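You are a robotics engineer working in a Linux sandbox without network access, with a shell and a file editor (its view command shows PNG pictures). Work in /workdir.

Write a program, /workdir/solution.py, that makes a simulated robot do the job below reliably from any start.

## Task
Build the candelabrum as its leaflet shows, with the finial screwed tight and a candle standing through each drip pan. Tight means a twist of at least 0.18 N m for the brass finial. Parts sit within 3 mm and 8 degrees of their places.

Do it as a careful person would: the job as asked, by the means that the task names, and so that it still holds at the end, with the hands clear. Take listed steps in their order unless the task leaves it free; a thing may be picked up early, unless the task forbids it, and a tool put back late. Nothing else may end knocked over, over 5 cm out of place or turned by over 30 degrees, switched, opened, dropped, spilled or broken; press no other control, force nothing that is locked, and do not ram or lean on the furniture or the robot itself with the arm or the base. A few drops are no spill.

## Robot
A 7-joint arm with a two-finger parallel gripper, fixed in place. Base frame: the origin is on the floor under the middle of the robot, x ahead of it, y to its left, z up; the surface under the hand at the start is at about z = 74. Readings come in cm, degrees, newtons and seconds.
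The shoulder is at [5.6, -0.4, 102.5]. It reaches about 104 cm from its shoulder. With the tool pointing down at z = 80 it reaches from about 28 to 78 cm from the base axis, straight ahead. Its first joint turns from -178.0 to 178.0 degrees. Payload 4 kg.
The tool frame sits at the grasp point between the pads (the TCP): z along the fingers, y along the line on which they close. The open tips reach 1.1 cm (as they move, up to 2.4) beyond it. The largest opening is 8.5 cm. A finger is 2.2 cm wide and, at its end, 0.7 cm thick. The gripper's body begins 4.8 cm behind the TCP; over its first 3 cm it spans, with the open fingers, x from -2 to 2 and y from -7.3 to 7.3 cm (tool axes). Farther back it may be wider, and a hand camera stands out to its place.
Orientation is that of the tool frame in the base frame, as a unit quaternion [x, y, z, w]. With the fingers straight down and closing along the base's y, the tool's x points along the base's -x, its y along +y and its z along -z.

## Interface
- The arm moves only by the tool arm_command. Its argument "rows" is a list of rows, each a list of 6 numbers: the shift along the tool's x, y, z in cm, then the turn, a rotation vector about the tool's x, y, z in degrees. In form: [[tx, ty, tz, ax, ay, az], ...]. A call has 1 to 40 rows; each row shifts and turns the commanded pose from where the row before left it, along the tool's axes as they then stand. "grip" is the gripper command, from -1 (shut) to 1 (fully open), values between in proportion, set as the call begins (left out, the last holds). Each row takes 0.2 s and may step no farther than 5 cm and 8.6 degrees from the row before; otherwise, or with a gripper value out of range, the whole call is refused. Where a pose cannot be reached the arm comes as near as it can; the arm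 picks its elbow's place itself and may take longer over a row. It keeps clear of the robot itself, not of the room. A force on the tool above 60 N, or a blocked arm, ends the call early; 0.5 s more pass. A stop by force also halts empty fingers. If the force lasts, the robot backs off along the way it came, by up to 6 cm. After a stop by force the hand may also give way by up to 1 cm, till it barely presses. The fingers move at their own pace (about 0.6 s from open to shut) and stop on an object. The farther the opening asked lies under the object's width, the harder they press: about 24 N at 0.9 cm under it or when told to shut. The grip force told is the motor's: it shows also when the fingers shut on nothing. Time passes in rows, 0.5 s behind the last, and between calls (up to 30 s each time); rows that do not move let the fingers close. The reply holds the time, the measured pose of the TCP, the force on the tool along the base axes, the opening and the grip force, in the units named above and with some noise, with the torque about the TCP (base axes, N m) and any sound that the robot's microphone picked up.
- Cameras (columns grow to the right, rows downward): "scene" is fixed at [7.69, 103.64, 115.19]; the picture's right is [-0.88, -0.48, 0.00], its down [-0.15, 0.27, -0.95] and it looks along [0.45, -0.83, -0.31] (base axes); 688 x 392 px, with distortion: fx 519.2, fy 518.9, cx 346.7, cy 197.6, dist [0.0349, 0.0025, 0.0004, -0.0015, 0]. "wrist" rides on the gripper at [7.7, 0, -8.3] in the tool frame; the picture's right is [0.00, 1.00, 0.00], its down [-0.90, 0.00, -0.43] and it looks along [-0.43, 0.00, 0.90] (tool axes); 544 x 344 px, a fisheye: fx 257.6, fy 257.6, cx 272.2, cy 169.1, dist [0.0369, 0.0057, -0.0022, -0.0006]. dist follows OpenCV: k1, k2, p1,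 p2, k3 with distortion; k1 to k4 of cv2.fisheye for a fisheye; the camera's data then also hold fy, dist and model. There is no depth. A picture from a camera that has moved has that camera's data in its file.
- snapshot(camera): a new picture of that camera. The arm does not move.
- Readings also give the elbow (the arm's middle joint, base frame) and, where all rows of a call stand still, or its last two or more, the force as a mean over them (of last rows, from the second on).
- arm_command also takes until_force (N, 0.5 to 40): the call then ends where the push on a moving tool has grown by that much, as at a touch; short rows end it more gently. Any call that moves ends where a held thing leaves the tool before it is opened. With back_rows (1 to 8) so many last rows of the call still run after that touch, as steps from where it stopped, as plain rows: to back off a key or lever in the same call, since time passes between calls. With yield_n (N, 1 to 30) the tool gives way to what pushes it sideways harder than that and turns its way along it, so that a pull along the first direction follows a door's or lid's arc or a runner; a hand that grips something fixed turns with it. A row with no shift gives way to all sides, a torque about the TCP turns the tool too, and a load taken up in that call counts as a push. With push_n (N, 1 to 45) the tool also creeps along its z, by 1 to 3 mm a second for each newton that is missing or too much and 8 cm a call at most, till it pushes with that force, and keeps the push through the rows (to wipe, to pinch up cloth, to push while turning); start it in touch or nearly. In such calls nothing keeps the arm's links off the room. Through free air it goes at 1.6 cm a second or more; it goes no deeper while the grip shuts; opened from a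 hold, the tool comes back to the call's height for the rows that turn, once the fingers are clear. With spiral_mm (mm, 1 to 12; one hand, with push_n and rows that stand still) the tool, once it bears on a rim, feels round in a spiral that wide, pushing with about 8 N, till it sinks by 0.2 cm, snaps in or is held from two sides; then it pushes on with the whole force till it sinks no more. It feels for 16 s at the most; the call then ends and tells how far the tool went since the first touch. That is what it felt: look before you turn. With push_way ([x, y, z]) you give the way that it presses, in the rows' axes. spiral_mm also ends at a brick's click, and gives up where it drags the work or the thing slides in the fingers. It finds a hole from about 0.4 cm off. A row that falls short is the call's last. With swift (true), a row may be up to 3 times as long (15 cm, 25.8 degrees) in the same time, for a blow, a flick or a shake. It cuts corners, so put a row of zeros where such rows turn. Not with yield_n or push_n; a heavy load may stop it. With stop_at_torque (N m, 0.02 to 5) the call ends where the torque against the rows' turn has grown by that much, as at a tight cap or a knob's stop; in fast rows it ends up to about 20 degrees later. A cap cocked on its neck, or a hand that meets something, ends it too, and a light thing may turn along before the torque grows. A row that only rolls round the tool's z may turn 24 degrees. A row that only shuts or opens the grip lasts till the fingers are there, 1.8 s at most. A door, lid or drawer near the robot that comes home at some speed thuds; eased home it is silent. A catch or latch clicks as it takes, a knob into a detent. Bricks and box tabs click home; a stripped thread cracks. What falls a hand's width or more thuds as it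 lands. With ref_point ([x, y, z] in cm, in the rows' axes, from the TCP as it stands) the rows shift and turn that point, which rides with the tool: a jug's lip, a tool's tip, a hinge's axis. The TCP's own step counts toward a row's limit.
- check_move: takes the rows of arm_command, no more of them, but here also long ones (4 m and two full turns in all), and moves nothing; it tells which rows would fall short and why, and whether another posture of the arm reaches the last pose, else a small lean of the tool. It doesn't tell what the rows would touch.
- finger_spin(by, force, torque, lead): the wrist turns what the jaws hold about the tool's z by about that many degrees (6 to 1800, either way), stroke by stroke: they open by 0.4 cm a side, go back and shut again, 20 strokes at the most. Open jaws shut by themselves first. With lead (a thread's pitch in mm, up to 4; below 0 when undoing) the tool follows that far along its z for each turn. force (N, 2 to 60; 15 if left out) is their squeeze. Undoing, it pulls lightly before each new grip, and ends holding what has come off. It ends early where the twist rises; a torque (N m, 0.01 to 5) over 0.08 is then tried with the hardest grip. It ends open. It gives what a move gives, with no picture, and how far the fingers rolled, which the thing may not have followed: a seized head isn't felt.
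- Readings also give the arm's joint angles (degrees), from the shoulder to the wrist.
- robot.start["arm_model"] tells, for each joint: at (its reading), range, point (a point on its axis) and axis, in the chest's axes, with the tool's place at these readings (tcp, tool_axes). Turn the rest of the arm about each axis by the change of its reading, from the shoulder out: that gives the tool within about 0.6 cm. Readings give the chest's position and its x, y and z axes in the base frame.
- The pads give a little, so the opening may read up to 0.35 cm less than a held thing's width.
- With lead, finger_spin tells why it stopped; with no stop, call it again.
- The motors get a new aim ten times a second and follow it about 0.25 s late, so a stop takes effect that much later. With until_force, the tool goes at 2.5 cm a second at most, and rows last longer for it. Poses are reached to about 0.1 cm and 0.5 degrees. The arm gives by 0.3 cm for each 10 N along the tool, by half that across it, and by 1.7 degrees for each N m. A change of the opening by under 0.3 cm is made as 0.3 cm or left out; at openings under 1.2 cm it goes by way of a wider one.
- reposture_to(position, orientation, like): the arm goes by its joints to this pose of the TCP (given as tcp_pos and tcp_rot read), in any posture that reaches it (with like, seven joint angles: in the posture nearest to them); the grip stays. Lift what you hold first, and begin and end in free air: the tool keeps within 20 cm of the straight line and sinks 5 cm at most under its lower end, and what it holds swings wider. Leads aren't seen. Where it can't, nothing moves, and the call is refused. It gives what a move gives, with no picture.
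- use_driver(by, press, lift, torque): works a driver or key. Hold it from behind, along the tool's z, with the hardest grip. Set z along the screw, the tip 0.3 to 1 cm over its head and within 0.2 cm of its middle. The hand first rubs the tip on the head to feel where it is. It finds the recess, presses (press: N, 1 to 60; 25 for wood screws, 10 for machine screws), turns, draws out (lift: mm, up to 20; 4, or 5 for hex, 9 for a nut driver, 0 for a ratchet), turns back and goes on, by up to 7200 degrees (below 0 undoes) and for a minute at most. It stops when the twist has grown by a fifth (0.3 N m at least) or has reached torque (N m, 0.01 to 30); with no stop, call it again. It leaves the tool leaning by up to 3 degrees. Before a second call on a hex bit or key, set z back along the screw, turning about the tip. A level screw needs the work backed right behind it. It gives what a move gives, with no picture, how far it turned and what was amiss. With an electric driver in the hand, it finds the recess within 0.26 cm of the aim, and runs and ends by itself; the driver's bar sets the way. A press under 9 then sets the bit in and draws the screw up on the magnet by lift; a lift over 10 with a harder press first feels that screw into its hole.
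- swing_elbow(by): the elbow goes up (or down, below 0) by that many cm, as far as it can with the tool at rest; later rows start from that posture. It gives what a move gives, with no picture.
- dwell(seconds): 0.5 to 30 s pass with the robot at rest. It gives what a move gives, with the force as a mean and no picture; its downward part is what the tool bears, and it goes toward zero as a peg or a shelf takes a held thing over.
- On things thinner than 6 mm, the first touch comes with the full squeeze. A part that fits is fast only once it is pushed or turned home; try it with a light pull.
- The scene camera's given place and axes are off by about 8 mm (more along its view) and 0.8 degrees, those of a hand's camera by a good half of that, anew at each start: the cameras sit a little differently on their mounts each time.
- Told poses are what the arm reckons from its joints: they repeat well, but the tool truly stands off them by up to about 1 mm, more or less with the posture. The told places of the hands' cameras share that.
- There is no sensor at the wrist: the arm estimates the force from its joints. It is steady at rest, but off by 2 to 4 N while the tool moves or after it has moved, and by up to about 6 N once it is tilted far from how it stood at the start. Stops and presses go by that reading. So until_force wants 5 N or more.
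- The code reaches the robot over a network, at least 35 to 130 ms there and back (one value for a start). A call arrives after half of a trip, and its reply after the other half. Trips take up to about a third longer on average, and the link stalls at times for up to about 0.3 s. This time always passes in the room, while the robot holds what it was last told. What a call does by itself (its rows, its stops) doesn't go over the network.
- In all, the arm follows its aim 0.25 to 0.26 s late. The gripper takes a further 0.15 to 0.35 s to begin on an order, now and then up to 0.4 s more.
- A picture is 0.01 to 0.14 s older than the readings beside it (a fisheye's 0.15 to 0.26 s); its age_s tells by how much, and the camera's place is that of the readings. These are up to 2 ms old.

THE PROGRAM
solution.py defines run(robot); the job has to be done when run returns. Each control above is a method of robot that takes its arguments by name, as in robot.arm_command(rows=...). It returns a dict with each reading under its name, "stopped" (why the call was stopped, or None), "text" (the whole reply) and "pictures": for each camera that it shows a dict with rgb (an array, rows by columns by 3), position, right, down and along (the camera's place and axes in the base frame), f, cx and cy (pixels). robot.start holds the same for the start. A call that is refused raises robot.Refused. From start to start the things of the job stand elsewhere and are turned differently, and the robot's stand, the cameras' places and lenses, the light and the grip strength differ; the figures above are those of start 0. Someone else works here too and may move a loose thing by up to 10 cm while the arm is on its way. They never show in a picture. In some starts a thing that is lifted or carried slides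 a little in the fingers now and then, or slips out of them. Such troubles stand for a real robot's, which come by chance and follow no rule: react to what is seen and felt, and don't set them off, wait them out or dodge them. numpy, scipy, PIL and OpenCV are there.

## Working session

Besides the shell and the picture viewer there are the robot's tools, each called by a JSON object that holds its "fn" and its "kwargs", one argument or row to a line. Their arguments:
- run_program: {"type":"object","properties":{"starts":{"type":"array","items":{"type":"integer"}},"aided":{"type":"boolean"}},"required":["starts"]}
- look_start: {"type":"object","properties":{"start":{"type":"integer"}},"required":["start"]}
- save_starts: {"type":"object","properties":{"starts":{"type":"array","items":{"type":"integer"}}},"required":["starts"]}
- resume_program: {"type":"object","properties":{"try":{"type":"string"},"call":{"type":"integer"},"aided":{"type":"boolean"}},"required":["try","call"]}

Start 0 reads:
time: 0.0
tcp_pos: [46.02, 0.1, 102.84]
tcp_rot: [0.001, 1.0, 0.0, 0.001]
force: [0.0, 0.0, 0.0]
wrist_torque: [0.0, 0.0, 0.0]
opening: 8.53
grasp_force: 0.0
joint angles: [-47.9, 48.8, -98.5, 92.3, 48.4, 94.8, 130.4]
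elbow: [26.0, -24.01, 130.73]
chest position: [0.01, 0.0, 102.47]
chest axes: [[1.0, 0.0, 0.0], [0.0, 1.0, 0.0], [0.0, 0.0, 1.0]]
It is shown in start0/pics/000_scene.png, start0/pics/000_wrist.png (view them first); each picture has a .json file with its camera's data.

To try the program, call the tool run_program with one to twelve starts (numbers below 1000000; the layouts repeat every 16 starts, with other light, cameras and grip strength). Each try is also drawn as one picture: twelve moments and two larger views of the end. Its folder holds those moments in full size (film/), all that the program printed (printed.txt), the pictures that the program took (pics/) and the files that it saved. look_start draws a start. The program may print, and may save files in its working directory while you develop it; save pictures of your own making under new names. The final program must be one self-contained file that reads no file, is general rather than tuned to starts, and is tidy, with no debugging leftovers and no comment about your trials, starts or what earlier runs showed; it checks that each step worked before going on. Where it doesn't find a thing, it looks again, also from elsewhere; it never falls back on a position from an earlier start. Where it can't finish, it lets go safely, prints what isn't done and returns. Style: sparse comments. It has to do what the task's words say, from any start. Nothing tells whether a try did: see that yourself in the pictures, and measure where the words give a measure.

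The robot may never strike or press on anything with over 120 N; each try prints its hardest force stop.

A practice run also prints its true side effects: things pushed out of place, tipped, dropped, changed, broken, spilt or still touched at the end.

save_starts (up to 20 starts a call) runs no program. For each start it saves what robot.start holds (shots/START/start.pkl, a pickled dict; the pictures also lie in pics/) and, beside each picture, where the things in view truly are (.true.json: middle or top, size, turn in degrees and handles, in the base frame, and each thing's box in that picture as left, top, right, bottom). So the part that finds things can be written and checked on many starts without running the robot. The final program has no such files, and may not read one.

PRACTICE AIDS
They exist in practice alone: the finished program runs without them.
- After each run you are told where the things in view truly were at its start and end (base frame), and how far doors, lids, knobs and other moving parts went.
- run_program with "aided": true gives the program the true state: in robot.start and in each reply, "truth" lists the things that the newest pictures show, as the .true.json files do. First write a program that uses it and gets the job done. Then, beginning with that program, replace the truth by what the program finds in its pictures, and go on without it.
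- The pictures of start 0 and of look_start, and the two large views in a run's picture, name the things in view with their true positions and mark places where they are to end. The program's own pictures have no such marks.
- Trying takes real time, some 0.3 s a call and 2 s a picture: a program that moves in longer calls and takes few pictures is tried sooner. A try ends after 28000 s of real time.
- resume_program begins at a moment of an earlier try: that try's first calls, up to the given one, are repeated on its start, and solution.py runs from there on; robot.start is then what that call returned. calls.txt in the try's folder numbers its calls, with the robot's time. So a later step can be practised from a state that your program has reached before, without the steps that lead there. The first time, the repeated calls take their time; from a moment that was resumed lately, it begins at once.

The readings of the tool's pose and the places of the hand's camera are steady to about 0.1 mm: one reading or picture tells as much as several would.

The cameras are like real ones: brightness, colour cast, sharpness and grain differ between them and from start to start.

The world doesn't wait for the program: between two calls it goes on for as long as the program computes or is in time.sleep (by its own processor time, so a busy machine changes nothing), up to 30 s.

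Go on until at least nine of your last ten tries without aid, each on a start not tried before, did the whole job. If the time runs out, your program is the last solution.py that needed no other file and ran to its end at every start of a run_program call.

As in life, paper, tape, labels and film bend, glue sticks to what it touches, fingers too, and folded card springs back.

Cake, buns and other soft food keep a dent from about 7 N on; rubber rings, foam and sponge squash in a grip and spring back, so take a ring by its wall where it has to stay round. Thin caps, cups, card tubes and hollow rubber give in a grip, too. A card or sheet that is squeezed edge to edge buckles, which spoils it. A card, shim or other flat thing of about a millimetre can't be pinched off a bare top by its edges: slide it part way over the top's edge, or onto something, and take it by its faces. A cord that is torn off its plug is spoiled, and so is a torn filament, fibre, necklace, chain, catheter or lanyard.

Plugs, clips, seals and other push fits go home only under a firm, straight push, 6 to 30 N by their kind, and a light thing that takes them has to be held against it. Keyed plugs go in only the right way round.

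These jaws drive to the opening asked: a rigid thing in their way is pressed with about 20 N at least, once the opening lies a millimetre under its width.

```bash
cd /workdir && ls -laR . | head -50 && cat start0/pics/*.json; nproc; free -g; python3 -c "import sys, cv2, scipy, numpy; print(sys.version, cv2.__version__, scipy.__version__, numpy.__version__)"; pip list 2>/dev/null
```

```text
.:
total 16
drwxr-xr-x  4 agent agent 4096 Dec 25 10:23 .
drwxr-xr-x 22 root  root  4096 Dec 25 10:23 ..
drwxr-xr-x  2 agent agent 4096 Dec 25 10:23 pics
drwxr-xr-x  3 agent agent 4096 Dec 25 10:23 start0

./pics:
total 8
drwxr-xr-x 2 agent agent 4096 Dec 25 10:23 .
drwxr-xr-x 4 agent agent 4096 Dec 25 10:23 ..

./start0:
total 12
drwxr-xr-x 3 agent agent 4096 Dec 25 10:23 .
drwxr-xr-x 4 agent agent 4096 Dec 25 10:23 ..
drwxr-xr-x 2 agent agent 4096 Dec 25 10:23 pics

./start0/pics:
total 760
drwxr-xr-x 2 agent agent   4096 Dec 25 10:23 .
drwxr-xr-x 3 agent agent   4096 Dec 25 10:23 ..
-rw-r--r-- 1 agent agent    275 Jan  1  1970 000_scene.json
-rw-r--r-- 1 agent agent 461653 Jan  1  1970 000_scene.png
-rw-r--r-- 1 agent agent    268 Jan  1  1970 000_wrist.json
-rw-r--r-- 1 agent agent 297239 Jan  1  1970 000_wrist.png
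{"position": [7.69, 103.64, 115.19], "right": [-0.8786, -0.4775, 0.0], "down": [-0.1487, 0.2737, -0.9503], "along": [0.4538, -0.8349, -0.3115], "f": 519.2, "cx": 346.7, "cy": 197.6, "fy": 518.9, "dist": [0.0349, 0.0025, 0.0004, -0.0015, 0], "model": "radial", "age_s": 0.084}{"position": [38.34, 0.06, 111.06], "right": [0.003, 1.0, 0.0023], "down": [0.9028, -0.0038, 0.4302], "along": [0.4302, 0.0007, -0.9028], "f": 257.6, "cx": 272.2, "cy": 169.1, "fy": 257.6, "dist": [0.0369, 0.0057, -0.0022, -0.0006], "model": "fisheye", "age_s": 0.212}2
               total        used        free      shared  buff/cache   available
Mem:               3           0           3           0           0           3
Swap:              0           0           0
3.13.15 (main, Aug  5 2026, 12:25:43) [GCC 15.3.0] 4.12.0 1.16.1 2.3.5
```

View /workdir/start0/pics/000_scene.png

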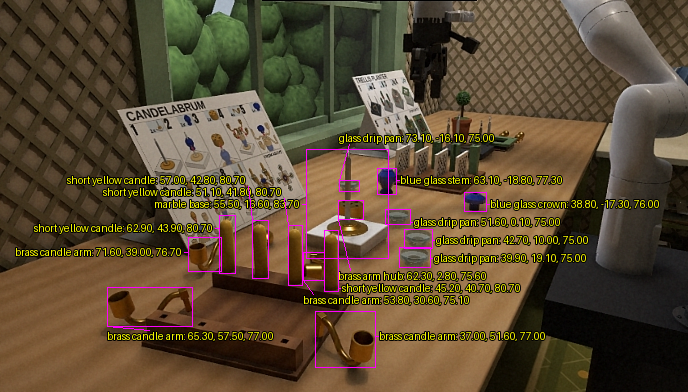

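View /workdir/start0/pics/000_wrist.png

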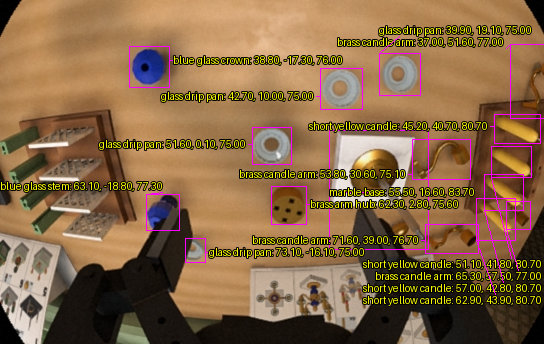

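{"fn": "save_starts", "kwargs": {
  "starts": [0,1,2,3,4,5,6,7,8,9,10,11,12,13,14,15]
}}

```text
shots/0: start.pkl, pics/000_scene.true.json, pics/000_wrist.true.json
shots/1: start.pkl, pics/000_scene.true.json, pics/000_wrist.true.json
shots/2: start.pkl, pics/000_scene.true.json, pics/000_wrist.true.json
shots/3: start.pkl, pics/000_scene.true.json, pics/000_wrist.true.json
shots/4: start.pkl, pics/000_scene.true.json, pics/000_wrist.true.json
shots/5: start.pkl, pics/000_scene.true.json, pics/000_wrist.true.json
shots/6: start.pkl, pics/000_scene.true.json, pics/000_wrist.true.json
shots/7: start.pkl, pics/000_scene.true.json, pics/000_wrist.true.json
shots/8: start.pkl, pics/000_scene.true.json, pics/000_wrist.true.json
shots/9: start.pkl, pics/000_scene.true.json, pics/000_wrist.true.json
shots/10: start.pkl, pics/000_scene.true.json, pics/000_wrist.true.json
shots/11: start.pkl, pics/000_scene.true.json, pics/000_wrist.true.json
shots/12: start.pkl, pics/000_scene.true.json, pics/000_wrist.true.json
shots/13: start.pkl, pics/000_scene.true.json, pics/000_wrist.true.json
shots/14: start.pkl, pics/000_scene.true.json, pics/000_wrist.true.json
shots/15: start.pkl, pics/000_scene.true.json, pics/000_wrist.true.json
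```

```bash
cd /workdir && ls -la shots/0 shots/0/pics && cat shots/0/pics/000_scene.true.json && echo && python3 -c "
import pickle
s=pickle.load(open('shots/0/start.pkl','rb'))
for k,v in s.items():
    if k=='pictures':
        for c,p in v.items():
            print(c,{a:(b if a!='rgb' else b.shape) for a,b in p.items()})
    else: print(k,v)
"
```

```text
shots/0:
total 1356
drwxr-xr-x  3 agent agent    4096 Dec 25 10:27 .
drwxr-xr-x 18 agent agent    4096 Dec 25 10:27 ..
drwxr-xr-x  2 agent agent    4096 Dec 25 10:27 pics
-rw-r--r--  1 agent agent 1373381 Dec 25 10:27 start.pkl

shots/0/pics:
total 740
drwxr-xr-x 2 agent agent   4096 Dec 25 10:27 .
drwxr-xr-x 3 agent agent   4096 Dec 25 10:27 ..
-rw-r--r-- 1 agent agent    275 Jan  1  1970 000_scene.json
-rw-r--r-- 1 agent agent 450062 Jan  1  1970 000_scene.png
-rw-r--r-- 1 agent agent   2705 Jan  1  1970 000_scene.true.json
-rw-r--r-- 1 agent agent    268 Jan  1  1970 000_wrist.json
-rw-r--r-- 1 agent agent 282131 Jan  1  1970 000_wrist.png
-rw-r--r-- 1 agent agent   2699 Jan  1  1970 000_wrist.true.json
{"time_s": 0.0, "things": [{"name": "marble base", "centre": [55.5, 16.6, 83.7], "size": [12.5, 12.5, 19.4], "yaw": -90.0, "tilt": 0, "foot_top_z": [74.0, 93.4], "box": [306, 149, 388, 258]}, {"name": "blue glass stem", "centre": [63.1, -18.8, 77.3], "size": [5.0, 5.0, 6.6], "yaw": 125.0, "tilt": 0, "foot_top_z": [74.0, 80.6], "box": [377, 168, 396, 194]}, {"name": "brass arm hub", "centre": [62.3, 2.8, 75.6], "size": [5.8, 5.8, 3.2], "yaw": -15.0, "tilt": 0, "foot_top_z": [74.0, 77.2], "box": [338, 200, 363, 219]}, {"name": "blue glass crown", "centre": [38.8, -17.3, 76.0], "size": [5.2, 5.2, 4.0], "yaw": -26.0, "tilt": 0, "foot_top_z": [74.0, 78.0], "box": [464, 192, 486, 211]}, {"name": "brass candle arm", "centre":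 [53.8, 30.6, 75.1], "size": [10.3, 2.9, 6.1], "yaw": 133.0, "tilt": 84, "foot_top_z": [72.9, 77.3], "box": [303, 252, 324, 280]}, {"name": "glass drip pan", "centre": [51.6, 0.1, 75.0], "size": [5.6, 5.6, 2.1], "yaw": 146.0, "tilt": 0, "foot_top_z": [74.0, 76.1], "box": [385, 209, 410, 224]}, {"name": "short yellow candle", "centre": [45.2, 40.7, 80.7], "size": [2.1, 2.1, 11.0], "yaw": -80.0, "tilt": 0, "foot_top_z": [75.2, 86.2], "box": [324, 230, 338, 291]}, {"name": "brass candle arm", "centre": [37.0, 51.6, 77.0], "size": [10.3, 2.9, 6.1], "yaw": 159.0, "tilt": 11, "foot_top_z": [73.0, 81.0], "box": [315, 311, 375, 367]}, {"name": "glass drip pan", "centre": [39.9, 19.1, 75.0], "size": [5.6, 5.6, 2.1], "yaw": 4.0, "tilt": 0, "foot_top_z": [74.0, 76.1], "box": [399, 247, 430, 267]}, {"name": "short yellow candle", "centre": [51.1, 41.8, 80.7], "size": [2.1, 2.1, 11.0], "yaw": -80.0, "tilt": 0, "foot_top_z": [75.2, 86.2], "box": [288, 225, 302, 285]}, {"name": "brass candle arm", "centre": [65.3, 57.5, 77.0], "size": [10.3, 2.9, 6.1], "yaw": 53.0, "tilt": 11, "foot_top_z": [73.0, 81.0], "box": [107, 287, 192, 326]}, {"name": "glass drip pan", "centre": [42.7, 10.0, 75.0], "size": [5.6, 5.6, 2.1], "yaw": 31.0, "tilt": 0, "foot_top_z": [74.0, 76.1], "box": [404, 229, 432, 248]}, {"name": "short yellow candle", "centre": [57.0, 42.8, 80.7], "size": [2.1, 2.1, 11.0], "yaw": -80.0, "tilt": 0, "foot_top_z": [75.2, 86.2], "box": [252, 220, 268, 278]}, {"name": "brass candle arm", "centre": [71.6, 39.0, 76.7], "size": [10.3, 2.9, 6.1], "yaw": 104.0, "tilt": 4, "foot_top_z": [73.3, 80.1], "box": [188, 237, 221, 271]}, {"name": "glass drip pan", "centre": [73.1, -16.1, 75.0], "size": [5.6, 5.6, 2.1], "yaw": 117.0, "tilt": 0, "foot_top_z": [74.0, 76.1], "box": [339, 180, 359, 191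]}, {"name": "short yellow candle", "centre": [62.9, 43.9, 80.7], "size": [2.1, 2.1, 11.0], "yaw": -80.0, "tilt": 0, "foot_top_z": [75.2, 86.2], "box": [219, 215, 235, 273]}]}
stopped None
text time: 0.0
tcp_pos: [46.02, 0.1, 102.84]
tcp_rot: [0.001, 1.0, 0.0, 0.001]
force: [0.0, 0.0, 0.0]
wrist_torque: [0.0, 0.0, 0.0]
opening: 8.53
grasp_force: 0.0
joint angles: [-47.9, 48.8, -98.5, 92.3, 48.4, 94.8, 130.4]
elbow: [26.0, -24.01, 130.73]
chest position: [0.01, 0.0, 102.47]
chest axes: [[1.0, 0.0, 0.0], [0.0, 1.0, 0.0], [0.0, 0.0, 1.0]]
time 0.0
tcp_pos [46.02, 0.1, 102.84]
tcp_rot [0.001, 1.0, 0.0, 0.001]
force [0.0, 0.0, 0.0]
wrist_torque [0.0, 0.0, 0.0]
opening 8.53
grasp_force 0.0
joint angles [-47.9, 48.8, -98.5, 92.3, 48.4, 94.8, 130.4]
elbow [26.0, -24.01, 130.73]
chest position [0.01, 0.0, 102.47]
chest axes [[1.0, 0.0, 0.0], [0.0, 1.0, 0.0], [0.0, 0.0, 1.0]]
scene {'position': array([  7.69, 103.64, 115.19]), 'right': array([-0.8786, -0.4775,  0.    ]), 'down': array([-0.1487,  0.2737, -0.9503]), 'along': array([ 0.4538, -0.8349, -0.3115]), 'f': 519.2, 'cx': 346.7, 'cy': 197.6, 'fy': 518.9, 'dist': array([ 0.0349,  0.0025,  0.0004, -0.0015,  0.    ]), 'model': 'radial', 'age_s': 0.084, 'rgb': (392, 688, 3)}
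wrist {'position': array([3.8340e+01, 6.0000e-02, 1.1106e+02]), 'right': array([0.003 , 1.    , 0.0023]), 'down': array([ 0.9028, -0.0038,  0.4302]), 'along': array([ 4.302e-01,  7.000e-04, -9.028e-01]), 'f': 257.6, 'cx': 272.2, 'cy': 169.1, 'fy': 257.6, 'dist': array([ 0.0369,  0.0057, -0.0022, -0.0006]), 'model': 'fisheye', 'age_s': 0.212, 'rgb': (344, 544, 3)}
arm_model {'at': [-47.88, 48.83, -98.53, 92.34, 48.36, 94.79, 130.41], 'range': [[-175.0, 175.0], [-126.0, 126.0], [-175.0, 175.0], [2.0, 145.0], [-175.0, 175.0], [-117.0, 117.0], [-175.0, 175.0]], 'point': [[6.0, 0.0, -12.84], [5.6, -0.36, 0.0], [15.75, -12.53, 13.85], [26.02, -24.04, 28.17], [39.16, -7.99, 30.41], [46.0, 0.05, 31.31], [46.0, 0.07, 14.57]], 'axis': [[0.0, 0.0, 1.0], [0.7417, 0.6707, 0.0], [-0.5049, 0.5583, -0.6583], [-0.5467, 0.3834, 0.7444], [-0.6468, -0.7579, -0.0847], [-0.7606, 0.6492, -0.0003], [-0.001, -0.0008, 1.0]], 'slides': [False, False, False, False, False, False, False], 'tcp': [46.01, 0.08, 0.36], 'tool_axes': [[-1.0, 0.0012, -0.001], [0.0012, 1.0, 0.0008], [0.001, 0.0008, -1.0]]}
```

```bash
cd /workdir && mkdir -p v && python3 -c "
import cv2
for s in (0,):
    a=cv2.imread(f'shots/{s}/pics/000_scene.png'); cv2.imwrite('v/a.png',cv2.resize(a,None,fx=2.5,fy=2.5,interpolation=cv2.INTER_CUBIC))
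    a=cv2.imread(f'shots/{s}/pics/000_wrist.png'); cv2.imwrite('v/b.png',cv2.resize(a,None,fx=3,fy=3,interpolation=cv2.INTER_CUBIC))
"
python3 - <<'E'
import json
for s in range(16):
    d={}
    for c in ('scene','wrist'):
        for t in json.load(open(f'/workdir/shots/{s}/pics/000_{c}.true.json'))['things']:
            d[(t['name'],tuple(t['centre']))]=t
    print('---',s,len(d))
    for k in sorted(d):
        t=d[k]; print('  ',t['name'],t['centre'],t['size'],t['yaw'],t['tilt'],t['foot_top_z'], {a:b for a,b in t.items() if a not in('name','centre','size','yaw','tilt','foot_top_z','box')} or '')
E
```

```text
--- 0 16
   blue glass crown [38.8, -17.3, 76.0] [5.2, 5.2, 4.0] -26.0 0 [74.0, 78.0] 
   blue glass stem [63.1, -18.8, 77.3] [5.0, 5.0, 6.6] 125.0 0 [74.0, 80.6] 
   brass arm hub [62.3, 2.8, 75.6] [5.8, 5.8, 3.2] -15.0 0 [74.0, 77.2] 
   brass candle arm [37.0, 51.6, 77.0] [10.3, 2.9, 6.1] 159.0 11 [73.0, 81.0] 
   brass candle arm [53.8, 30.6, 75.1] [10.3, 2.9, 6.1] 133.0 84 [72.9, 77.3] 
   brass candle arm [65.3, 57.5, 77.0] [10.3, 2.9, 6.1] 53.0 11 [73.0, 81.0] 
   brass candle arm [71.6, 39.0, 76.7] [10.3, 2.9, 6.1] 104.0 4 [73.3, 80.1] 
   glass drip pan [39.9, 19.1, 75.0] [5.6, 5.6, 2.1] 4.0 0 [74.0, 76.1] 
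   glass drip pan [42.7, 10.0, 75.0] [5.6, 5.6, 2.1] 31.0 0 [74.0, 76.1] 
   glass drip pan [51.6, 0.1, 75.0] [5.6, 5.6, 2.1] 146.0 0 [74.0, 76.1] 
   glass drip pan [73.1, -16.1, 75.0] [5.6, 5.6, 2.1] 117.0 0 [74.0, 76.1] 
   marble base [55.5, 16.6, 83.7] [12.5, 12.5, 19.4] -90.0 0 [74.0, 93.4] 
   short yellow candle [45.2, 40.7, 80.7] [2.1, 2.1, 11.0] -80.0 0 [75.2, 86.2] 
   short yellow candle [51.1, 41.8, 80.7] [2.1, 2.1, 11.0] -80.0 0 [75.2, 86.2] 
   short yellow candle [57.0, 42.8, 80.7] [2.1, 2.1, 11.0] -80.0 0 [75.2, 86.2] 
   short yellow candle [62.9, 43.9, 80.7] [2.1, 2.1, 11.0] -80.0 0 [75.2, 86.2] 
--- 1 16
   blue glass crown [45.3, 14.2, 76.0] [5.2, 5.2, 4.0] -169.0 0 [74.0, 78.0] 
   blue glass stem [69.4, -8.5, 77.3] [5.0, 5.0, 6.6] 25.0 0 [74.0, 80.6] 
   brass arm hub [60.8, -9.4, 75.6] [5.8, 5.8, 3.2] 89.0 0 [74.0, 77.2] 
   brass candle arm [46.0, 30.0, 76.7] [10.3, 2.9, 6.1] -118.0 4 [73.3, 80.1] 
   brass candle arm [54.0, 41.2, 77.3] [10.3, 2.9, 6.1] -6.0 2 [74.1, 80.5] 
   brass candle arm [57.3, 18.1, 75.1] [10.3, 2.9, 6.1] -13.0 84 [72.9, 77.3] 
   brass candle arm [85.5, 43.6, 75.1] [10.3, 2.9, 6.1] -124.0 84 [72.9, 77.3] 
   glass drip pan [31.3, -28.0, 75.0] [5.6, 5.6, 2.1] -106.0 0 [74.0, 76.1] 
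   glass drip pan [49.2, -25.5, 75.0] [5.6, 5.6, 2.1] 127.0 0 [74.0, 76.1] 
   glass drip pan [62.8, -18.5, 75.0] [5.6, 5.6, 2.1] 171.0 0 [74.0, 76.1] 
   glass drip pan [63.9, -26.9, 75.0] [5.6, 5.6, 2.1] -8.0 0 [74.0, 76.1] 
   marble base [62.9, 4.6, 83.7] [12.5, 12.5, 19.4] 174.0 0 [74.0, 93.4] 
   short yellow candle [53.7, 30.8, 80.7] [2.1, 2.1, 11.0] -92.0 0 [75.2, 86.2] 
   short yellow candle [59.7, 30.6, 80.7] [2.1, 2.1, 11.0] -92.0 0 [75.2, 86.2] 
   short yellow candle [65.7, 30.4, 80.7] [2.1, 2.1, 11.0] -92.0 0 [75.2, 86.2] 
   short yellow candle [71.7, 30.2, 80.7] [2.1, 2.1, 11.0] -92.0 0 [75.2, 86.2] 
--- 2 16
   blue glass crown [48.9, -18.8, 76.0] [5.2, 5.2, 4.0] 79.0 0 [74.0, 78.0] 
   blue glass stem [51.1, 5.6, 77.3] [5.0, 5.0, 6.6] 33.0 0 [74.0, 80.6] 
   brass arm hub [38.3, -13.9, 75.6] [5.8, 5.8, 3.2] -10.0 0 [74.0, 77.2] 
   brass candle arm [27.4, 35.9, 75.4] [10.3, 2.9, 6.1] 169.0 68 [72.6, 78.1] 
   brass candle arm [41.1, 31.3, 77.5] [10.3, 2.9, 6.1] 8.0 4 [74.1, 80.9] 
   brass candle arm [48.7, 47.9, 76.7] [10.3, 2.9, 6.1] 5.0 15 [73.0, 80.4] 
   brass candle arm [74.1, 36.7, 76.7] [10.3, 2.9, 6.1] 66.0 4 [73.3, 80.1] 
   glass drip pan [32.1, -23.9, 75.0] [5.6, 5.6, 2.1] 25.0 0 [74.0, 76.1] 
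   glass drip pan [40.9, 5.0, 75.0] [5.6, 5.6, 2.1] 32.0 0 [74.0, 76.1] 
   glass drip pan [63.0, -14.7, 75.0] [5.6, 5.6, 2.1] -92.0 0 [74.0, 76.1] 
   glass drip pan [70.2, -31.1, 75.0] [5.6, 5.6, 2.1] 90.0 0 [74.0, 76.1] 
   marble base [64.5, 1.8, 83.7] [12.5, 12.5, 19.4] -175.0 0 [74.0, 93.4] 
   short yellow candle [36.3, 25.3, 80.7] [2.1, 2.1, 11.0] -79.0 0 [75.2, 86.2] 
   short yellow candle [42.2, 26.4, 80.7] [2.1, 2.1, 11.0] -79.0 0 [75.2, 86.2] 
   short yellow candle [48.1, 27.5, 80.7] [2.1, 2.1, 11.0] -79.0 0 [75.2, 86.2] 
   short yellow candle [54.0, 28.5, 80.7] [2.1, 2.1, 11.0] -79.0 0 [75.2, 86.2] 
--- 3 16
   blue glass crown [53.3, -6.4, 76.0] [5.2, 5.2, 4.0] -12.0 0 [74.0, 78.0] 
   blue glass stem [49.9, 23.1, 77.3] [5.0, 5.0, 6.6] -128.0 0 [74.0, 80.6] 
   brass arm hub [64.3, 5.8, 75.6] [5.8, 5.8, 3.2] -119.0 0 [74.0, 77.2] 
   brass candle arm [37.2, 60.2, 77.0] [10.3, 2.9, 6.1] 122.0 11 [73.0, 81.0] 
   brass candle arm [40.7, 47.9, 77.5] [10.3, 2.9, 6.1] 154.0 4 [74.1, 80.9] 
   brass candle arm [56.4, 45.8, 77.5] [10.3, 2.9, 6.1] -95.0 4 [74.1, 80.9] 
   brass candle arm [79.4, 46.2, 75.1] [10.3, 2.9, 6.1] -128.0 84 [72.9, 77.3] 
   glass drip pan [41.6, 3.0, 75.0] [5.6, 5.6, 2.1] 63.0 0 [74.0, 76.1] 
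   glass drip pan [50.6, 12.7, 75.0] [5.6, 5.6, 2.1] 33.0 0 [74.0, 76.1] 
   glass drip pan [55.2, -15.9, 75.0] [5.6, 5.6, 2.1] -151.0 0 [74.0, 76.1] 
   glass drip pan [66.8, -18.8, 75.0] [5.6, 5.6, 2.1] 49.0 0 [74.0, 76.1] 
   marble base [63.9, 23.3, 83.7] [12.5, 12.5, 19.4] -2.0 0 [74.0, 93.4] 
   short yellow candle [36.1, 43.6, 80.7] [2.1, 2.1, 11.0] -113.0 0 [75.2, 86.2] 
   short yellow candle [41.6, 41.3, 80.7] [2.1, 2.1, 11.0] -113.0 0 [75.2, 86.2] 
   short yellow candle [47.1, 39.0, 80.7] [2.1, 2.1, 11.0] -113.0 0 [75.2, 86.2] 
   short yellow candle [52.7, 36.7, 80.7] [2.1, 2.1, 11.0] -113.0 0 [75.2, 86.2] 
--- 4 16
   blue glass crown [62.4, 13.3, 76.0] [5.2, 5.2, 4.0] -24.0 0 [74.0, 78.0] 
   blue glass stem [64.7, -12.8, 77.3] [5.0, 5.0, 6.6] 66.0 0 [74.0, 80.6] 
   brass arm hub [53.8, -28.9, 75.6] [5.8, 5.8, 3.2] 5.0 0 [74.0, 77.2] 
   brass candle arm [31.8, 37.0, 75.4] [10.3, 2.9, 6.1] -172.0 85 [73.7, 77.2] 
   brass candle arm [36.8, 50.2, 76.6] [10.3, 2.9, 6.1] -162.0 18 [72.9, 80.4] 
   brass candle arm [53.4, 41.4, 77.5] [10.3, 2.9, 6.1] -155.0 4 [74.1, 80.9] 
   brass candle arm [57.9, 18.1, 75.1] [10.3, 2.9, 6.1] 19.0 84 [72.9, 77.3] 
   glass drip pan [28.0, -2.7, 75.0] [5.6, 5.6, 2.1] -23.0 0 [74.0, 76.1] 
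   glass drip pan [50.5, -8.8, 75.0] [5.6, 5.6, 2.1] 143.0 0 [74.0, 76.1] 
   glass drip pan [57.1, 1.5, 75.0] [5.6, 5.6, 2.1] 71.0 0 [74.0, 76.1] 
   glass drip pan [63.9, -28.4, 75.0] [5.6, 5.6, 2.1] -106.0 0 [74.0, 76.1] 
   marble base [41.7, 16.9, 83.7] [12.5, 12.5, 19.4] -73.0 0 [74.0, 93.4] 
   short yellow candle [39.4, 30.2, 80.7] [2.1, 2.1, 11.0] -79.0 0 [75.2, 86.2] 
   short yellow candle [45.3, 31.4, 80.7] [2.1, 2.1, 11.0] -79.0 0 [75.2, 86.2] 
   short yellow candle [51.2, 32.6, 80.7] [2.1, 2.1, 11.0] -79.0 0 [75.2, 86.2] 
   short yellow candle [57.1, 33.8, 80.7] [2.1, 2.1, 11.0] -79.0 0 [75.2, 86.2] 
--- 5 16
   blue glass crown [49.6, -50.8, 76.0] [5.2, 5.2, 4.0] 36.0 0 [74.0, 78.0] 
   blue glass stem [34.7, -35.7, 77.3] [5.0, 5.0, 6.6] 56.0 0 [74.0, 80.6] 
   brass arm hub [28.4, -62.3, 75.6] [5.8, 5.8, 3.2] -71.0 0 [74.0, 77.2] 
   brass candle arm [39.9, -5.8, 75.1] [10.3, 2.9, 6.1] -56.0 84 [72.9, 77.3] 
   brass candle arm [43.6, 11.8, 75.1] [10.3, 2.9, 6.1] -68.0 84 [72.9, 77.3] 
   brass candle arm [53.4, -15.0, 75.1] [10.3, 2.9, 6.1] 100.0 84 [72.9, 77.3] 
   brass candle arm [69.4, -0.6, 77.5] [10.3, 2.9, 6.1] 53.0 4 [74.1, 80.9] 
   glass drip pan [53.7, -60.7, 75.0] [5.6, 5.6, 2.1] 49.0 0 [74.0, 76.1] 
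   glass drip pan [57.8, -38.8, 75.0] [5.6, 5.6, 2.1] -113.0 0 [74.0, 76.1] 
   glass drip pan [68.3, -37.3, 75.0] [5.6, 5.6, 2.1] -44.0 0 [74.0, 76.1] 
   glass drip pan [69.9, -61.4, 75.0] [5.6, 5.6, 2.1] 19.0 0 [74.0, 76.1] 
   marble base [65.4, -23.6, 83.7] [12.5, 12.5, 19.4] 168.0 0 [74.0, 93.4] 
   short yellow candle [49.8, -5.3, 80.7] [2.1, 2.1, 11.0] -99.0 0 [75.2, 86.2] 
   short yellow candle [55.7, -6.3, 80.7] [2.1, 2.1, 11.0] -99.0 0 [75.2, 86.2] 
   short yellow candle [61.6, -7.3, 80.7] [2.1, 2.1, 11.0] -99.0 0 [75.2, 86.2] 
   short yellow candle [67.6, -8.2, 80.7] [2.1, 2.1, 11.0] -99.0 0 [75.2, 86.2] 
--- 6 16
   blue glass crown [3.1, -46.2, 76.0] [5.2, 5.2, 4.0] -8.0 0 [74.0, 78.0] 
   blue glass stem [-1.4, -37.0, 77.3] [5.0, 5.0, 6.6] -169.0 0 [74.0, 80.6] 
   brass arm hub [15.2, -38.4, 75.6] [5.8, 5.8, 3.2] 166.0 0 [74.0, 77.2] 
   brass candle arm [25.4, -40.9, 75.1] [10.3, 2.9, 6.1] -56.0 84 [72.9, 77.3] 
   brass candle arm [31.0, -57.9, 75.1] [10.3, 2.9, 6.1] -28.0 84 [72.9, 77.3] 
   brass candle arm [53.3, -58.1, 77.3] [10.3, 2.9, 6.1] 58.0 2 [74.1, 80.5] 
   brass candle arm [54.1, -40.9, 77.5] [10.3, 2.9, 6.1] 146.0 4 [74.1, 80.9] 
   glass drip pan [-16.1, -65.0, 75.0] [5.6, 5.6, 2.1] 39.0 0 [74.0, 76.1] 
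   glass drip pan [-14.7, -48.9, 75.0] [5.6, 5.6, 2.1] 111.0 0 [74.0, 76.1] 
   glass drip pan [-14.3, -32.9, 75.0] [5.6, 5.6, 2.1] 7.0 0 [74.0, 76.1] 
   glass drip pan [0.8, -55.2, 75.0] [5.6, 5.6, 2.1] -62.0 0 [74.0, 76.1] 
   marble base [15.2, -50.1, 83.7] [12.5, 12.5, 19.4] -91.0 0 [74.0, 93.4] 
   short yellow candle [43.4, -37.2, 80.7] [2.1, 2.1, 11.0] -178.0 0 [75.2, 86.2] 
   short yellow candle [43.7, -43.2, 80.7] [2.1, 2.1, 11.0] -178.0 0 [75.2, 86.2] 
   short yellow candle [43.9, -49.2, 80.7] [2.1, 2.1, 11.0] -178.0 0 [75.2, 86.2] 
   short yellow candle [44.1, -55.2, 80.7] [2.1, 2.1, 11.0] -178.0 0 [75.2, 86.2] 
--- 7 16
   blue glass crown [62.8, 38.0, 76.0] [5.2, 5.2, 4.0] -46.0 0 [74.0, 78.0] 
   blue glass stem [56.8, 27.8, 77.3] [5.0, 5.0, 6.6] -132.0 0 [74.0, 80.6] 
   brass arm hub [59.8, 9.8, 75.6] [5.8, 5.8, 3.2] -14.0 0 [74.0, 77.2] 
   brass candle arm [4.9, 58.9, 76.7] [10.3, 2.9, 6.1] -63.0 4 [73.3, 80.1] 
   brass candle arm [15.4, 65.7, 78.5] [10.3, 2.9, 6.1] -31.0 2 [75.3, 81.7] 
   brass candle arm [28.5, 41.2, 75.1] [10.3, 2.9, 6.1] -6.0 84 [72.9, 77.3] 
   brass candle arm [38.8, 52.1, 75.1] [10.3, 2.9, 6.1] 108.0 84 [72.9, 77.3] 
   glass drip pan [57.8, 52.1, 75.0] [5.6, 5.6, 2.1] 160.0 0 [74.0, 76.1] 
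   glass drip pan [69.3, 32.1, 75.0] [5.6, 5.6, 2.1] 34.0 0 [74.0, 76.1] 
   glass drip pan [83.7, 48.9, 75.0] [5.6, 5.6, 2.1] 169.0 0 [74.0, 76.1] 
   glass drip pan [84.6, 27.3, 75.0] [5.6, 5.6, 2.1] -175.0 0 [74.0, 76.1] 
   marble base [49.0, 42.5, 83.7] [12.5, 12.5, 19.4] -135.0 0 [74.0, 93.4] 
   short yellow candle [22.5, 54.4, 80.7] [2.1, 2.1, 11.0] -31.0 0 [75.2, 86.2] 
   short yellow candle [25.6, 59.5, 80.7] [2.1, 2.1, 11.0] -31.0 0 [75.2, 86.2] 
   short yellow candle [28.7, 64.7, 80.7] [2.1, 2.1, 11.0] -31.0 0 [75.2, 86.2] 
   short yellow candle [31.8, 69.8, 80.7] [2.1, 2.1, 11.0] -31.0 0 [75.2, 86.2] 
--- 8 16
   blue glass crown [80.9, 3.5, 76.0] [5.2, 5.2, 4.0] 62.0 0 [74.0, 78.0] 
   blue glass stem [53.2, 1.5, 77.3] [5.0, 5.0, 6.6] 92.0 0 [74.0, 80.6] 
   brass arm hub [44.7, 3.6, 75.6] [5.8, 5.8, 3.2] 140.0 0 [74.0, 77.2] 
   brass candle arm [42.4, 37.5, 75.1] [10.3, 2.9, 6.1] -13.0 84 [72.9, 77.3] 
   brass candle arm [50.7, 28.3, 75.2] [10.3, 2.9, 6.1] -74.0 73 [72.9, 77.5] 
   brass candle arm [54.2, 39.7, 77.5] [10.3, 2.9, 6.1] -91.0 4 [74.1, 80.9] 
   brass candle arm [63.0, 39.6, 77.5] [10.3, 2.9, 6.1] 28.0 4 [74.1, 81.0] 
   glass drip pan [48.8, -16.5, 75.0] [5.6, 5.6, 2.1] -37.0 0 [74.0, 76.1] 
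   glass drip pan [58.0, -21.4, 75.0] [5.6, 5.6, 2.1] -172.0 0 [74.0, 76.1] 
   glass drip pan [59.6, -8.6, 75.0] [5.6, 5.6, 2.1] -81.0 0 [74.0, 76.1] 
   glass drip pan [74.1, -17.4, 75.0] [5.6, 5.6, 2.1] 14.0 0 [74.0, 76.1] 
   marble base [66.4, 14.6, 83.7] [12.5, 12.5, 19.4] -15.0 0 [74.0, 93.4] 
   short yellow candle [53.0, 29.8, 80.7] [2.1, 2.1, 11.0] -85.0 0 [75.2, 86.2] 
   short yellow candle [59.0, 30.2, 80.7] [2.1, 2.1, 11.0] -85.0 0 [75.2, 86.2] 
   short yellow candle [65.0, 30.7, 80.7] [2.1, 2.1, 11.0] -85.0 0 [75.2, 86.2] 
   short yellow candle [70.9, 31.2, 80.7] [2.1, 2.1, 11.0] -85.0 0 [75.2, 86.2] 
--- 9 16
   blue glass crown [70.9, -15.8, 76.0] [5.2, 5.2, 4.0] 7.0 0 [74.0, 78.0] 
   blue glass stem [53.2, 27.0, 77.3] [5.0, 5.0, 6.6] 138.0 0 [74.0, 80.6] 
   brass arm hub [54.4, 7.1, 75.6] [5.8, 5.8, 3.2] -131.0 0 [74.0, 77.2] 
   brass candle arm [33.5, 55.4, 75.1] [10.3, 2.9, 6.1] 120.0 84 [72.9, 77.3] 
   brass candle arm [60.8, 50.1, 75.9] [10.3, 2.9, 6.1] 76.0 84 [73.7, 78.1] 
   brass candle arm [68.8, 41.7, 75.1] [10.3, 2.9, 6.1] 173.0 84 [72.9, 77.3] 
   brass candle arm [80.8, 57.7, 76.7] [10.3, 2.9, 6.1] 143.0 4 [73.3, 80.1] 
   glass drip pan [35.2, 5.4, 75.0] [5.6, 5.6, 2.1] -103.0 0 [74.0, 76.1] 
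   glass drip pan [40.3, 21.9, 75.0] [5.6, 5.6, 2.1] -121.0 0 [74.0, 76.1] 
   glass drip pan [60.4, -13.7, 75.0] [5.6, 5.6, 2.1] -109.0 0 [74.0, 76.1] 
   glass drip pan [81.7, 4.2, 75.0] [5.6, 5.6, 2.1] 78.0 0 [74.0, 76.1] 
   marble base [67.7, 24.4, 83.7] [12.5, 12.5, 19.4] 169.0 0 [74.0, 93.4] 
   short yellow candle [41.8, 43.0, 80.7] [2.1, 2.1, 11.0] -98.0 0 [75.2, 86.2] 
   short yellow candle [47.8, 42.2, 80.7] [2.1, 2.1, 11.0] -98.0 0 [75.2, 86.2] 
   short yellow candle [53.7, 41.4, 80.7] [2.1, 2.1, 11.0] -98.0 0 [75.2, 86.2] 
   short yellow candle [59.7, 40.5, 80.7] [2.1, 2.1, 11.0] -98.0 0 [75.2, 86.2] 
--- 10 16
   blue glass crown [64.4, -27.7, 76.0] [5.2, 5.2, 4.0] 111.0 0 [74.0, 78.0] 
   blue glass stem [41.0, 3.4, 77.3] [5.0, 5.0, 6.6] 96.0 0 [74.0, 80.6] 
   brass arm hub [66.6, 7.9, 75.6] [5.8, 5.8, 3.2] -166.0 0 [74.0, 77.2] 
   brass candle arm [41.1, 32.6, 76.7] [10.3, 2.9, 6.1] 136.0 4 [73.3, 80.1] 
   brass candle arm [54.5, 30.9, 75.9] [10.3, 2.9, 6.1] -44.0 84 [73.7, 78.1] 
   brass candle arm [56.9, 12.9, 76.7] [10.3, 2.9, 6.1] -112.0 4 [73.3, 80.1] 
   brass candle arm [70.7, 33.2, 77.5] [10.3, 2.9, 6.1] -23.0 4 [74.1, 80.9] 
   glass drip pan [40.0, -19.6, 75.0] [5.6, 5.6, 2.1] -65.0 0 [74.0, 76.1] 
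   glass drip pan [41.7, -5.0, 75.0] [5.6, 5.6, 2.1] -77.0 0 [74.0, 76.1] 
   glass drip pan [54.7, -41.4, 75.0] [5.6, 5.6, 2.1] 12.0 0 [74.0, 76.1] 
   glass drip pan [76.3, -33.8, 75.0] [5.6, 5.6, 2.1] 18.0 0 [74.0, 76.1] 
   marble base [60.0, -11.9, 83.7] [12.5, 12.5, 19.4] 175.0 0 [74.0, 93.4] 
   short yellow candle [52.2, 22.9, 80.7] [2.1, 2.1, 11.0] -92.0 0 [75.2, 86.2] 
   short yellow candle [58.2, 22.7, 80.7] [2.1, 2.1, 11.0] -92.0 0 [75.2, 86.2] 
   short yellow candle [64.2, 22.5, 80.7] [2.1, 2.1, 11.0] -92.0 0 [75.2, 86.2] 
   short yellow candle [70.2, 22.3, 80.7] [2.1, 2.1, 11.0] -92.0 0 [75.2, 86.2] 
--- 11 16
   blue glass crown [64.8, -43.0, 76.0] [5.2, 5.2, 4.0] -147.0 0 [74.0, 78.0] 
   blue glass stem [39.4, -9.4, 77.3] [5.0, 5.0, 6.6] -71.0 0 [74.0, 80.6] 
   brass arm hub [56.4, -26.5, 75.6] [5.8, 5.8, 3.2] 165.0 0 [74.0, 77.2] 
   brass candle arm [40.4, 11.9, 75.1] [10.3, 2.9, 6.1] -11.0 84 [72.9, 77.3] 
   brass candle arm [55.9, -1.0, 76.7] [10.3, 2.9, 6.1] -11.0 4 [73.3, 80.1] 
   brass candle arm [68.9, 13.8, 77.5] [10.3, 2.9, 6.1] -132.0 4 [74.1, 80.9] 
   brass candle arm [79.3, 18.0, 77.0] [10.3, 2.9, 6.1] 60.0 11 [73.0, 81.0] 
   glass drip pan [41.7, -48.3, 75.0] [5.6, 5.6, 2.1] 145.0 0 [74.0, 76.1] 
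   glass drip pan [43.5, -19.0, 75.0] [5.6, 5.6, 2.1] -135.0 0 [74.0, 76.1] 
   glass drip pan [53.1, -40.6, 75.0] [5.6, 5.6, 2.1] 88.0 0 [74.0, 76.1] 
   glass drip pan [81.2, -46.9, 75.0] [5.6, 5.6, 2.1] 62.0 0 [74.0, 76.1] 
   marble base [68.8, -13.7, 83.7] [12.5, 12.5, 19.4] 174.0 0 [74.0, 93.4] 
   short yellow candle [56.4, 7.6, 80.7] [2.1, 2.1, 11.0] -96.0 0 [75.2, 86.2] 
   short yellow candle [62.4, 7.0, 80.7] [2.1, 2.1, 11.0] -96.0 0 [75.2, 86.2] 
   short yellow candle [68.3, 6.3, 80.7] [2.1, 2.1, 11.0] -96.0 0 [75.2, 86.2] 
   short yellow candle [74.3, 5.7, 80.7] [2.1, 2.1, 11.0] -96.0 0 [75.2, 86.2] 
--- 12 16
   blue glass crown [37.4, -54.3, 76.0] [5.2, 5.2, 4.0] -94.0 0 [74.0, 78.0] 
   blue glass stem [60.3, -54.0, 77.3] [5.0, 5.0, 6.6] 139.0 0 [74.0, 80.6] 
   brass arm hub [50.0, -35.3, 75.6] [5.8, 5.8, 3.2] 20.0 0 [74.0, 77.2] 
   brass candle arm [45.4, -20.0, 76.7] [10.3, 2.9, 6.1] 52.0 4 [73.3, 80.1] 
   brass candle arm [47.7, 4.8, 77.0] [10.3, 2.9, 6.1] 118.0 11 [73.0, 81.0] 
   brass candle arm [62.8, 6.2, 78.5] [10.3, 2.9, 6.1] -88.0 2 [75.3, 81.7] 
   brass candle arm [76.5, 10.4, 75.1] [10.3, 2.9, 6.1] -148.0 84 [72.9, 77.3] 
   glass drip pan [34.5, -62.9, 75.0] [5.6, 5.6, 2.1] 31.0 0 [74.0, 76.1] 
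   glass drip pan [45.9, -61.3, 75.0] [5.6, 5.6, 2.1] 114.0 0 [74.0, 76.1] 
   glass drip pan [56.0, -64.3, 75.0] [5.6, 5.6, 2.1] 77.0 0 [74.0, 76.1] 
   glass drip pan [81.1, -60.9, 75.0] [5.6, 5.6, 2.1] -1.0 0 [74.0, 76.1] 
   marble base [64.4, -28.3, 83.7] [12.5, 12.5, 19.4] -80.0 0 [74.0, 93.4] 
   short yellow candle [51.2, -6.1, 80.7] [2.1, 2.1, 11.0] -88.0 0 [75.2, 86.2] 
   short yellow candle [57.2, -5.9, 80.7] [2.1, 2.1, 11.0] -88.0 0 [75.2, 86.2] 
   short yellow candle [63.2, -5.7, 80.7] [2.1, 2.1, 11.0] -88.0 0 [75.2, 86.2] 
   short yellow candle [69.2, -5.6, 80.7] [2.1, 2.1, 11.0] -88.0 0 [75.2, 86.2] 
--- 13 16
   blue glass crown [75.2, -21.5, 76.0] [5.2, 5.2, 4.0] -17.0 0 [74.0, 78.0] 
   blue glass stem [58.3, 13.7, 77.3] [5.0, 5.0, 6.6] -104.0 0 [74.0, 80.6] 
   brass arm hub [71.3, 15.9, 75.6] [5.8, 5.8, 3.2] -75.0 0 [74.0, 77.2] 
   brass candle arm [45.5, 41.5, 76.7] [10.3, 2.9, 6.1] -76.0 4 [73.3, 80.1] 
   brass candle arm [56.4, 48.2, 75.9] [10.3, 2.9, 6.1] -21.0 85 [73.7, 78.0] 
   brass candle arm [69.9, 29.8, 75.1] [10.3, 2.9, 6.1] -76.0 84 [72.9, 77.3] 
   brass candle arm [78.1, 41.8, 76.2] [10.3, 2.9, 6.1] 167.0 39 [72.6, 79.9] 
   glass drip pan [44.5, -17.6, 75.0] [5.6, 5.6, 2.1] 94.0 0 [74.0, 76.1] 
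   glass drip pan [46.2, -7.5, 75.0] [5.6, 5.6, 2.1] 82.0 0 [74.0, 76.1] 
   glass drip pan [56.6, -23.4, 75.0] [5.6, 5.6, 2.1] 170.0 0 [74.0, 76.1] 
   glass drip pan [67.2, -2.7, 75.0] [5.6, 5.6, 2.1] 90.0 0 [74.0, 76.1] 
   marble base [43.6, 6.1, 83.7] [12.5, 12.5, 19.4] -173.0 0 [74.0, 93.4] 
   short yellow candle [53.3, 40.9, 80.7] [2.1, 2.1, 11.0] -98.0 0 [75.2, 86.2] 
   short yellow candle [59.2, 40.1, 80.7] [2.1, 2.1, 11.0] -98.0 0 [75.2, 86.2] 
   short yellow candle [65.1, 39.2, 80.7] [2.1, 2.1, 11.0] -98.0 0 [75.2, 86.2] 
   short yellow candle [71.1, 38.3, 80.7] [2.1, 2.1, 11.0] -98.0 0 [75.2, 86.2] 
--- 14 16
   blue glass crown [46.0, 4.8, 76.0] [5.2, 5.2, 4.0] 160.0 0 [74.0, 78.0] 
   blue glass stem [42.7, 17.3, 77.3] [5.0, 5.0, 6.6] 86.0 0 [74.0, 80.6] 
   brass arm hub [58.7, -13.8, 75.6] [5.8, 5.8, 3.2] -105.0 0 [74.0, 77.2] 
   brass candle arm [50.6, 53.4, 75.5] [10.3, 2.9, 6.1] -14.0 84 [72.9, 78.2] 
   brass candle arm [58.5, 28.2, 76.7] [10.3, 2.9, 6.1] -78.0 4 [73.3, 80.1] 
   brass candle arm [63.0, 45.1, 77.5] [10.3, 2.9, 6.1] 149.0 4 [74.1, 80.9] 
   brass candle arm [74.0, 20.0, 76.7] [10.3, 2.9, 6.1] -75.0 4 [73.3, 80.1] 
   glass drip pan [56.7, -4.6, 75.0] [5.6, 5.6, 2.1] -167.0 0 [74.0, 76.1] 
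   glass drip pan [65.8, -4.1, 75.0] [5.6, 5.6, 2.1] 126.0 0 [74.0, 76.1] 
   glass drip pan [73.3, 5.8, 75.0] [5.6, 5.6, 2.1] 140.0 0 [74.0, 76.1] 
   glass drip pan [81.0, -21.8, 75.0] [5.6, 5.6, 2.1] 134.0 0 [74.0, 76.1] 
   marble base [61.2, 11.8, 83.7] [12.5, 12.5, 19.4] -93.0 0 [74.0, 93.4] 
   short yellow candle [52.2, 41.0, 80.7] [2.1, 2.1, 11.0] -107.0 0 [75.2, 86.2] 
   short yellow candle [57.9, 39.3, 80.7] [2.1, 2.1, 11.0] -107.0 0 [75.2, 86.2] 
   short yellow candle [63.7, 37.6, 80.7] [2.1, 2.1, 11.0] -107.0 0 [75.2, 86.2] 
   short yellow candle [69.4, 35.9, 80.7] [2.1, 2.1, 11.0] -107.0 0 [75.2, 86.2] 
--- 15 16
   blue glass crown [72.1, -11.3, 76.0] [5.2, 5.2, 4.0] -90.0 0 [74.0, 78.0] 
   blue glass stem [50.3, -39.5, 77.3] [5.0, 5.0, 6.6] -78.0 0 [74.0, 80.6] 
   brass arm hub [35.0, -35.3, 75.6] [5.8, 5.8, 3.2] 135.0 0 [74.0, 77.2] 
   brass candle arm [41.6, 41.1, 76.7] [10.3, 2.9, 6.1] -90.0 4 [73.3, 80.1] 
   brass candle arm [44.4, 13.2, 76.7] [10.3, 2.9, 6.1] -84.0 4 [73.3, 80.1] 
   brass candle arm [64.7, 12.3, 75.3] [10.3, 2.9, 6.1] -65.0 71 [72.9, 77.6] 
   brass candle arm [78.9, 34.0, 75.1] [10.3, 2.9, 6.1] 125.0 84 [72.9, 77.3] 
   glass drip pan [28.0, -12.6, 75.0] [5.6, 5.6, 2.1] 127.0 0 [74.0, 76.1] 
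   glass drip pan [52.1, -29.0, 75.0] [5.6, 5.6, 2.1] -78.0 0 [74.0, 76.1] 
   glass drip pan [63.7, -41.4, 75.0] [5.6, 5.6, 2.1] -170.0 0 [74.0, 76.1] 
   glass drip pan [69.9, -28.6, 75.0] [5.6, 5.6, 2.1] -109.0 0 [74.0, 76.1] 
   marble base [55.1, -14.5, 83.7] [12.5, 12.5, 19.4] -118.0 0 [74.0, 93.4] 
   short yellow candle [50.2, 20.7, 80.7] [2.1, 2.1, 11.0] -95.0 0 [75.2, 86.2] 
   short yellow candle [56.2, 20.2, 80.7] [2.1, 2.1, 11.0] -95.0 0 [75.2, 86.2] 
   short yellow candle [62.2, 19.7, 80.7] [2.1, 2.1, 11.0] -95.0 0 [75.2, 86.2] 
   short yellow candle [68.1, 19.2, 80.7] [2.1, 2.1, 11.0] -95.0 0 [75.2, 86.2] 
```

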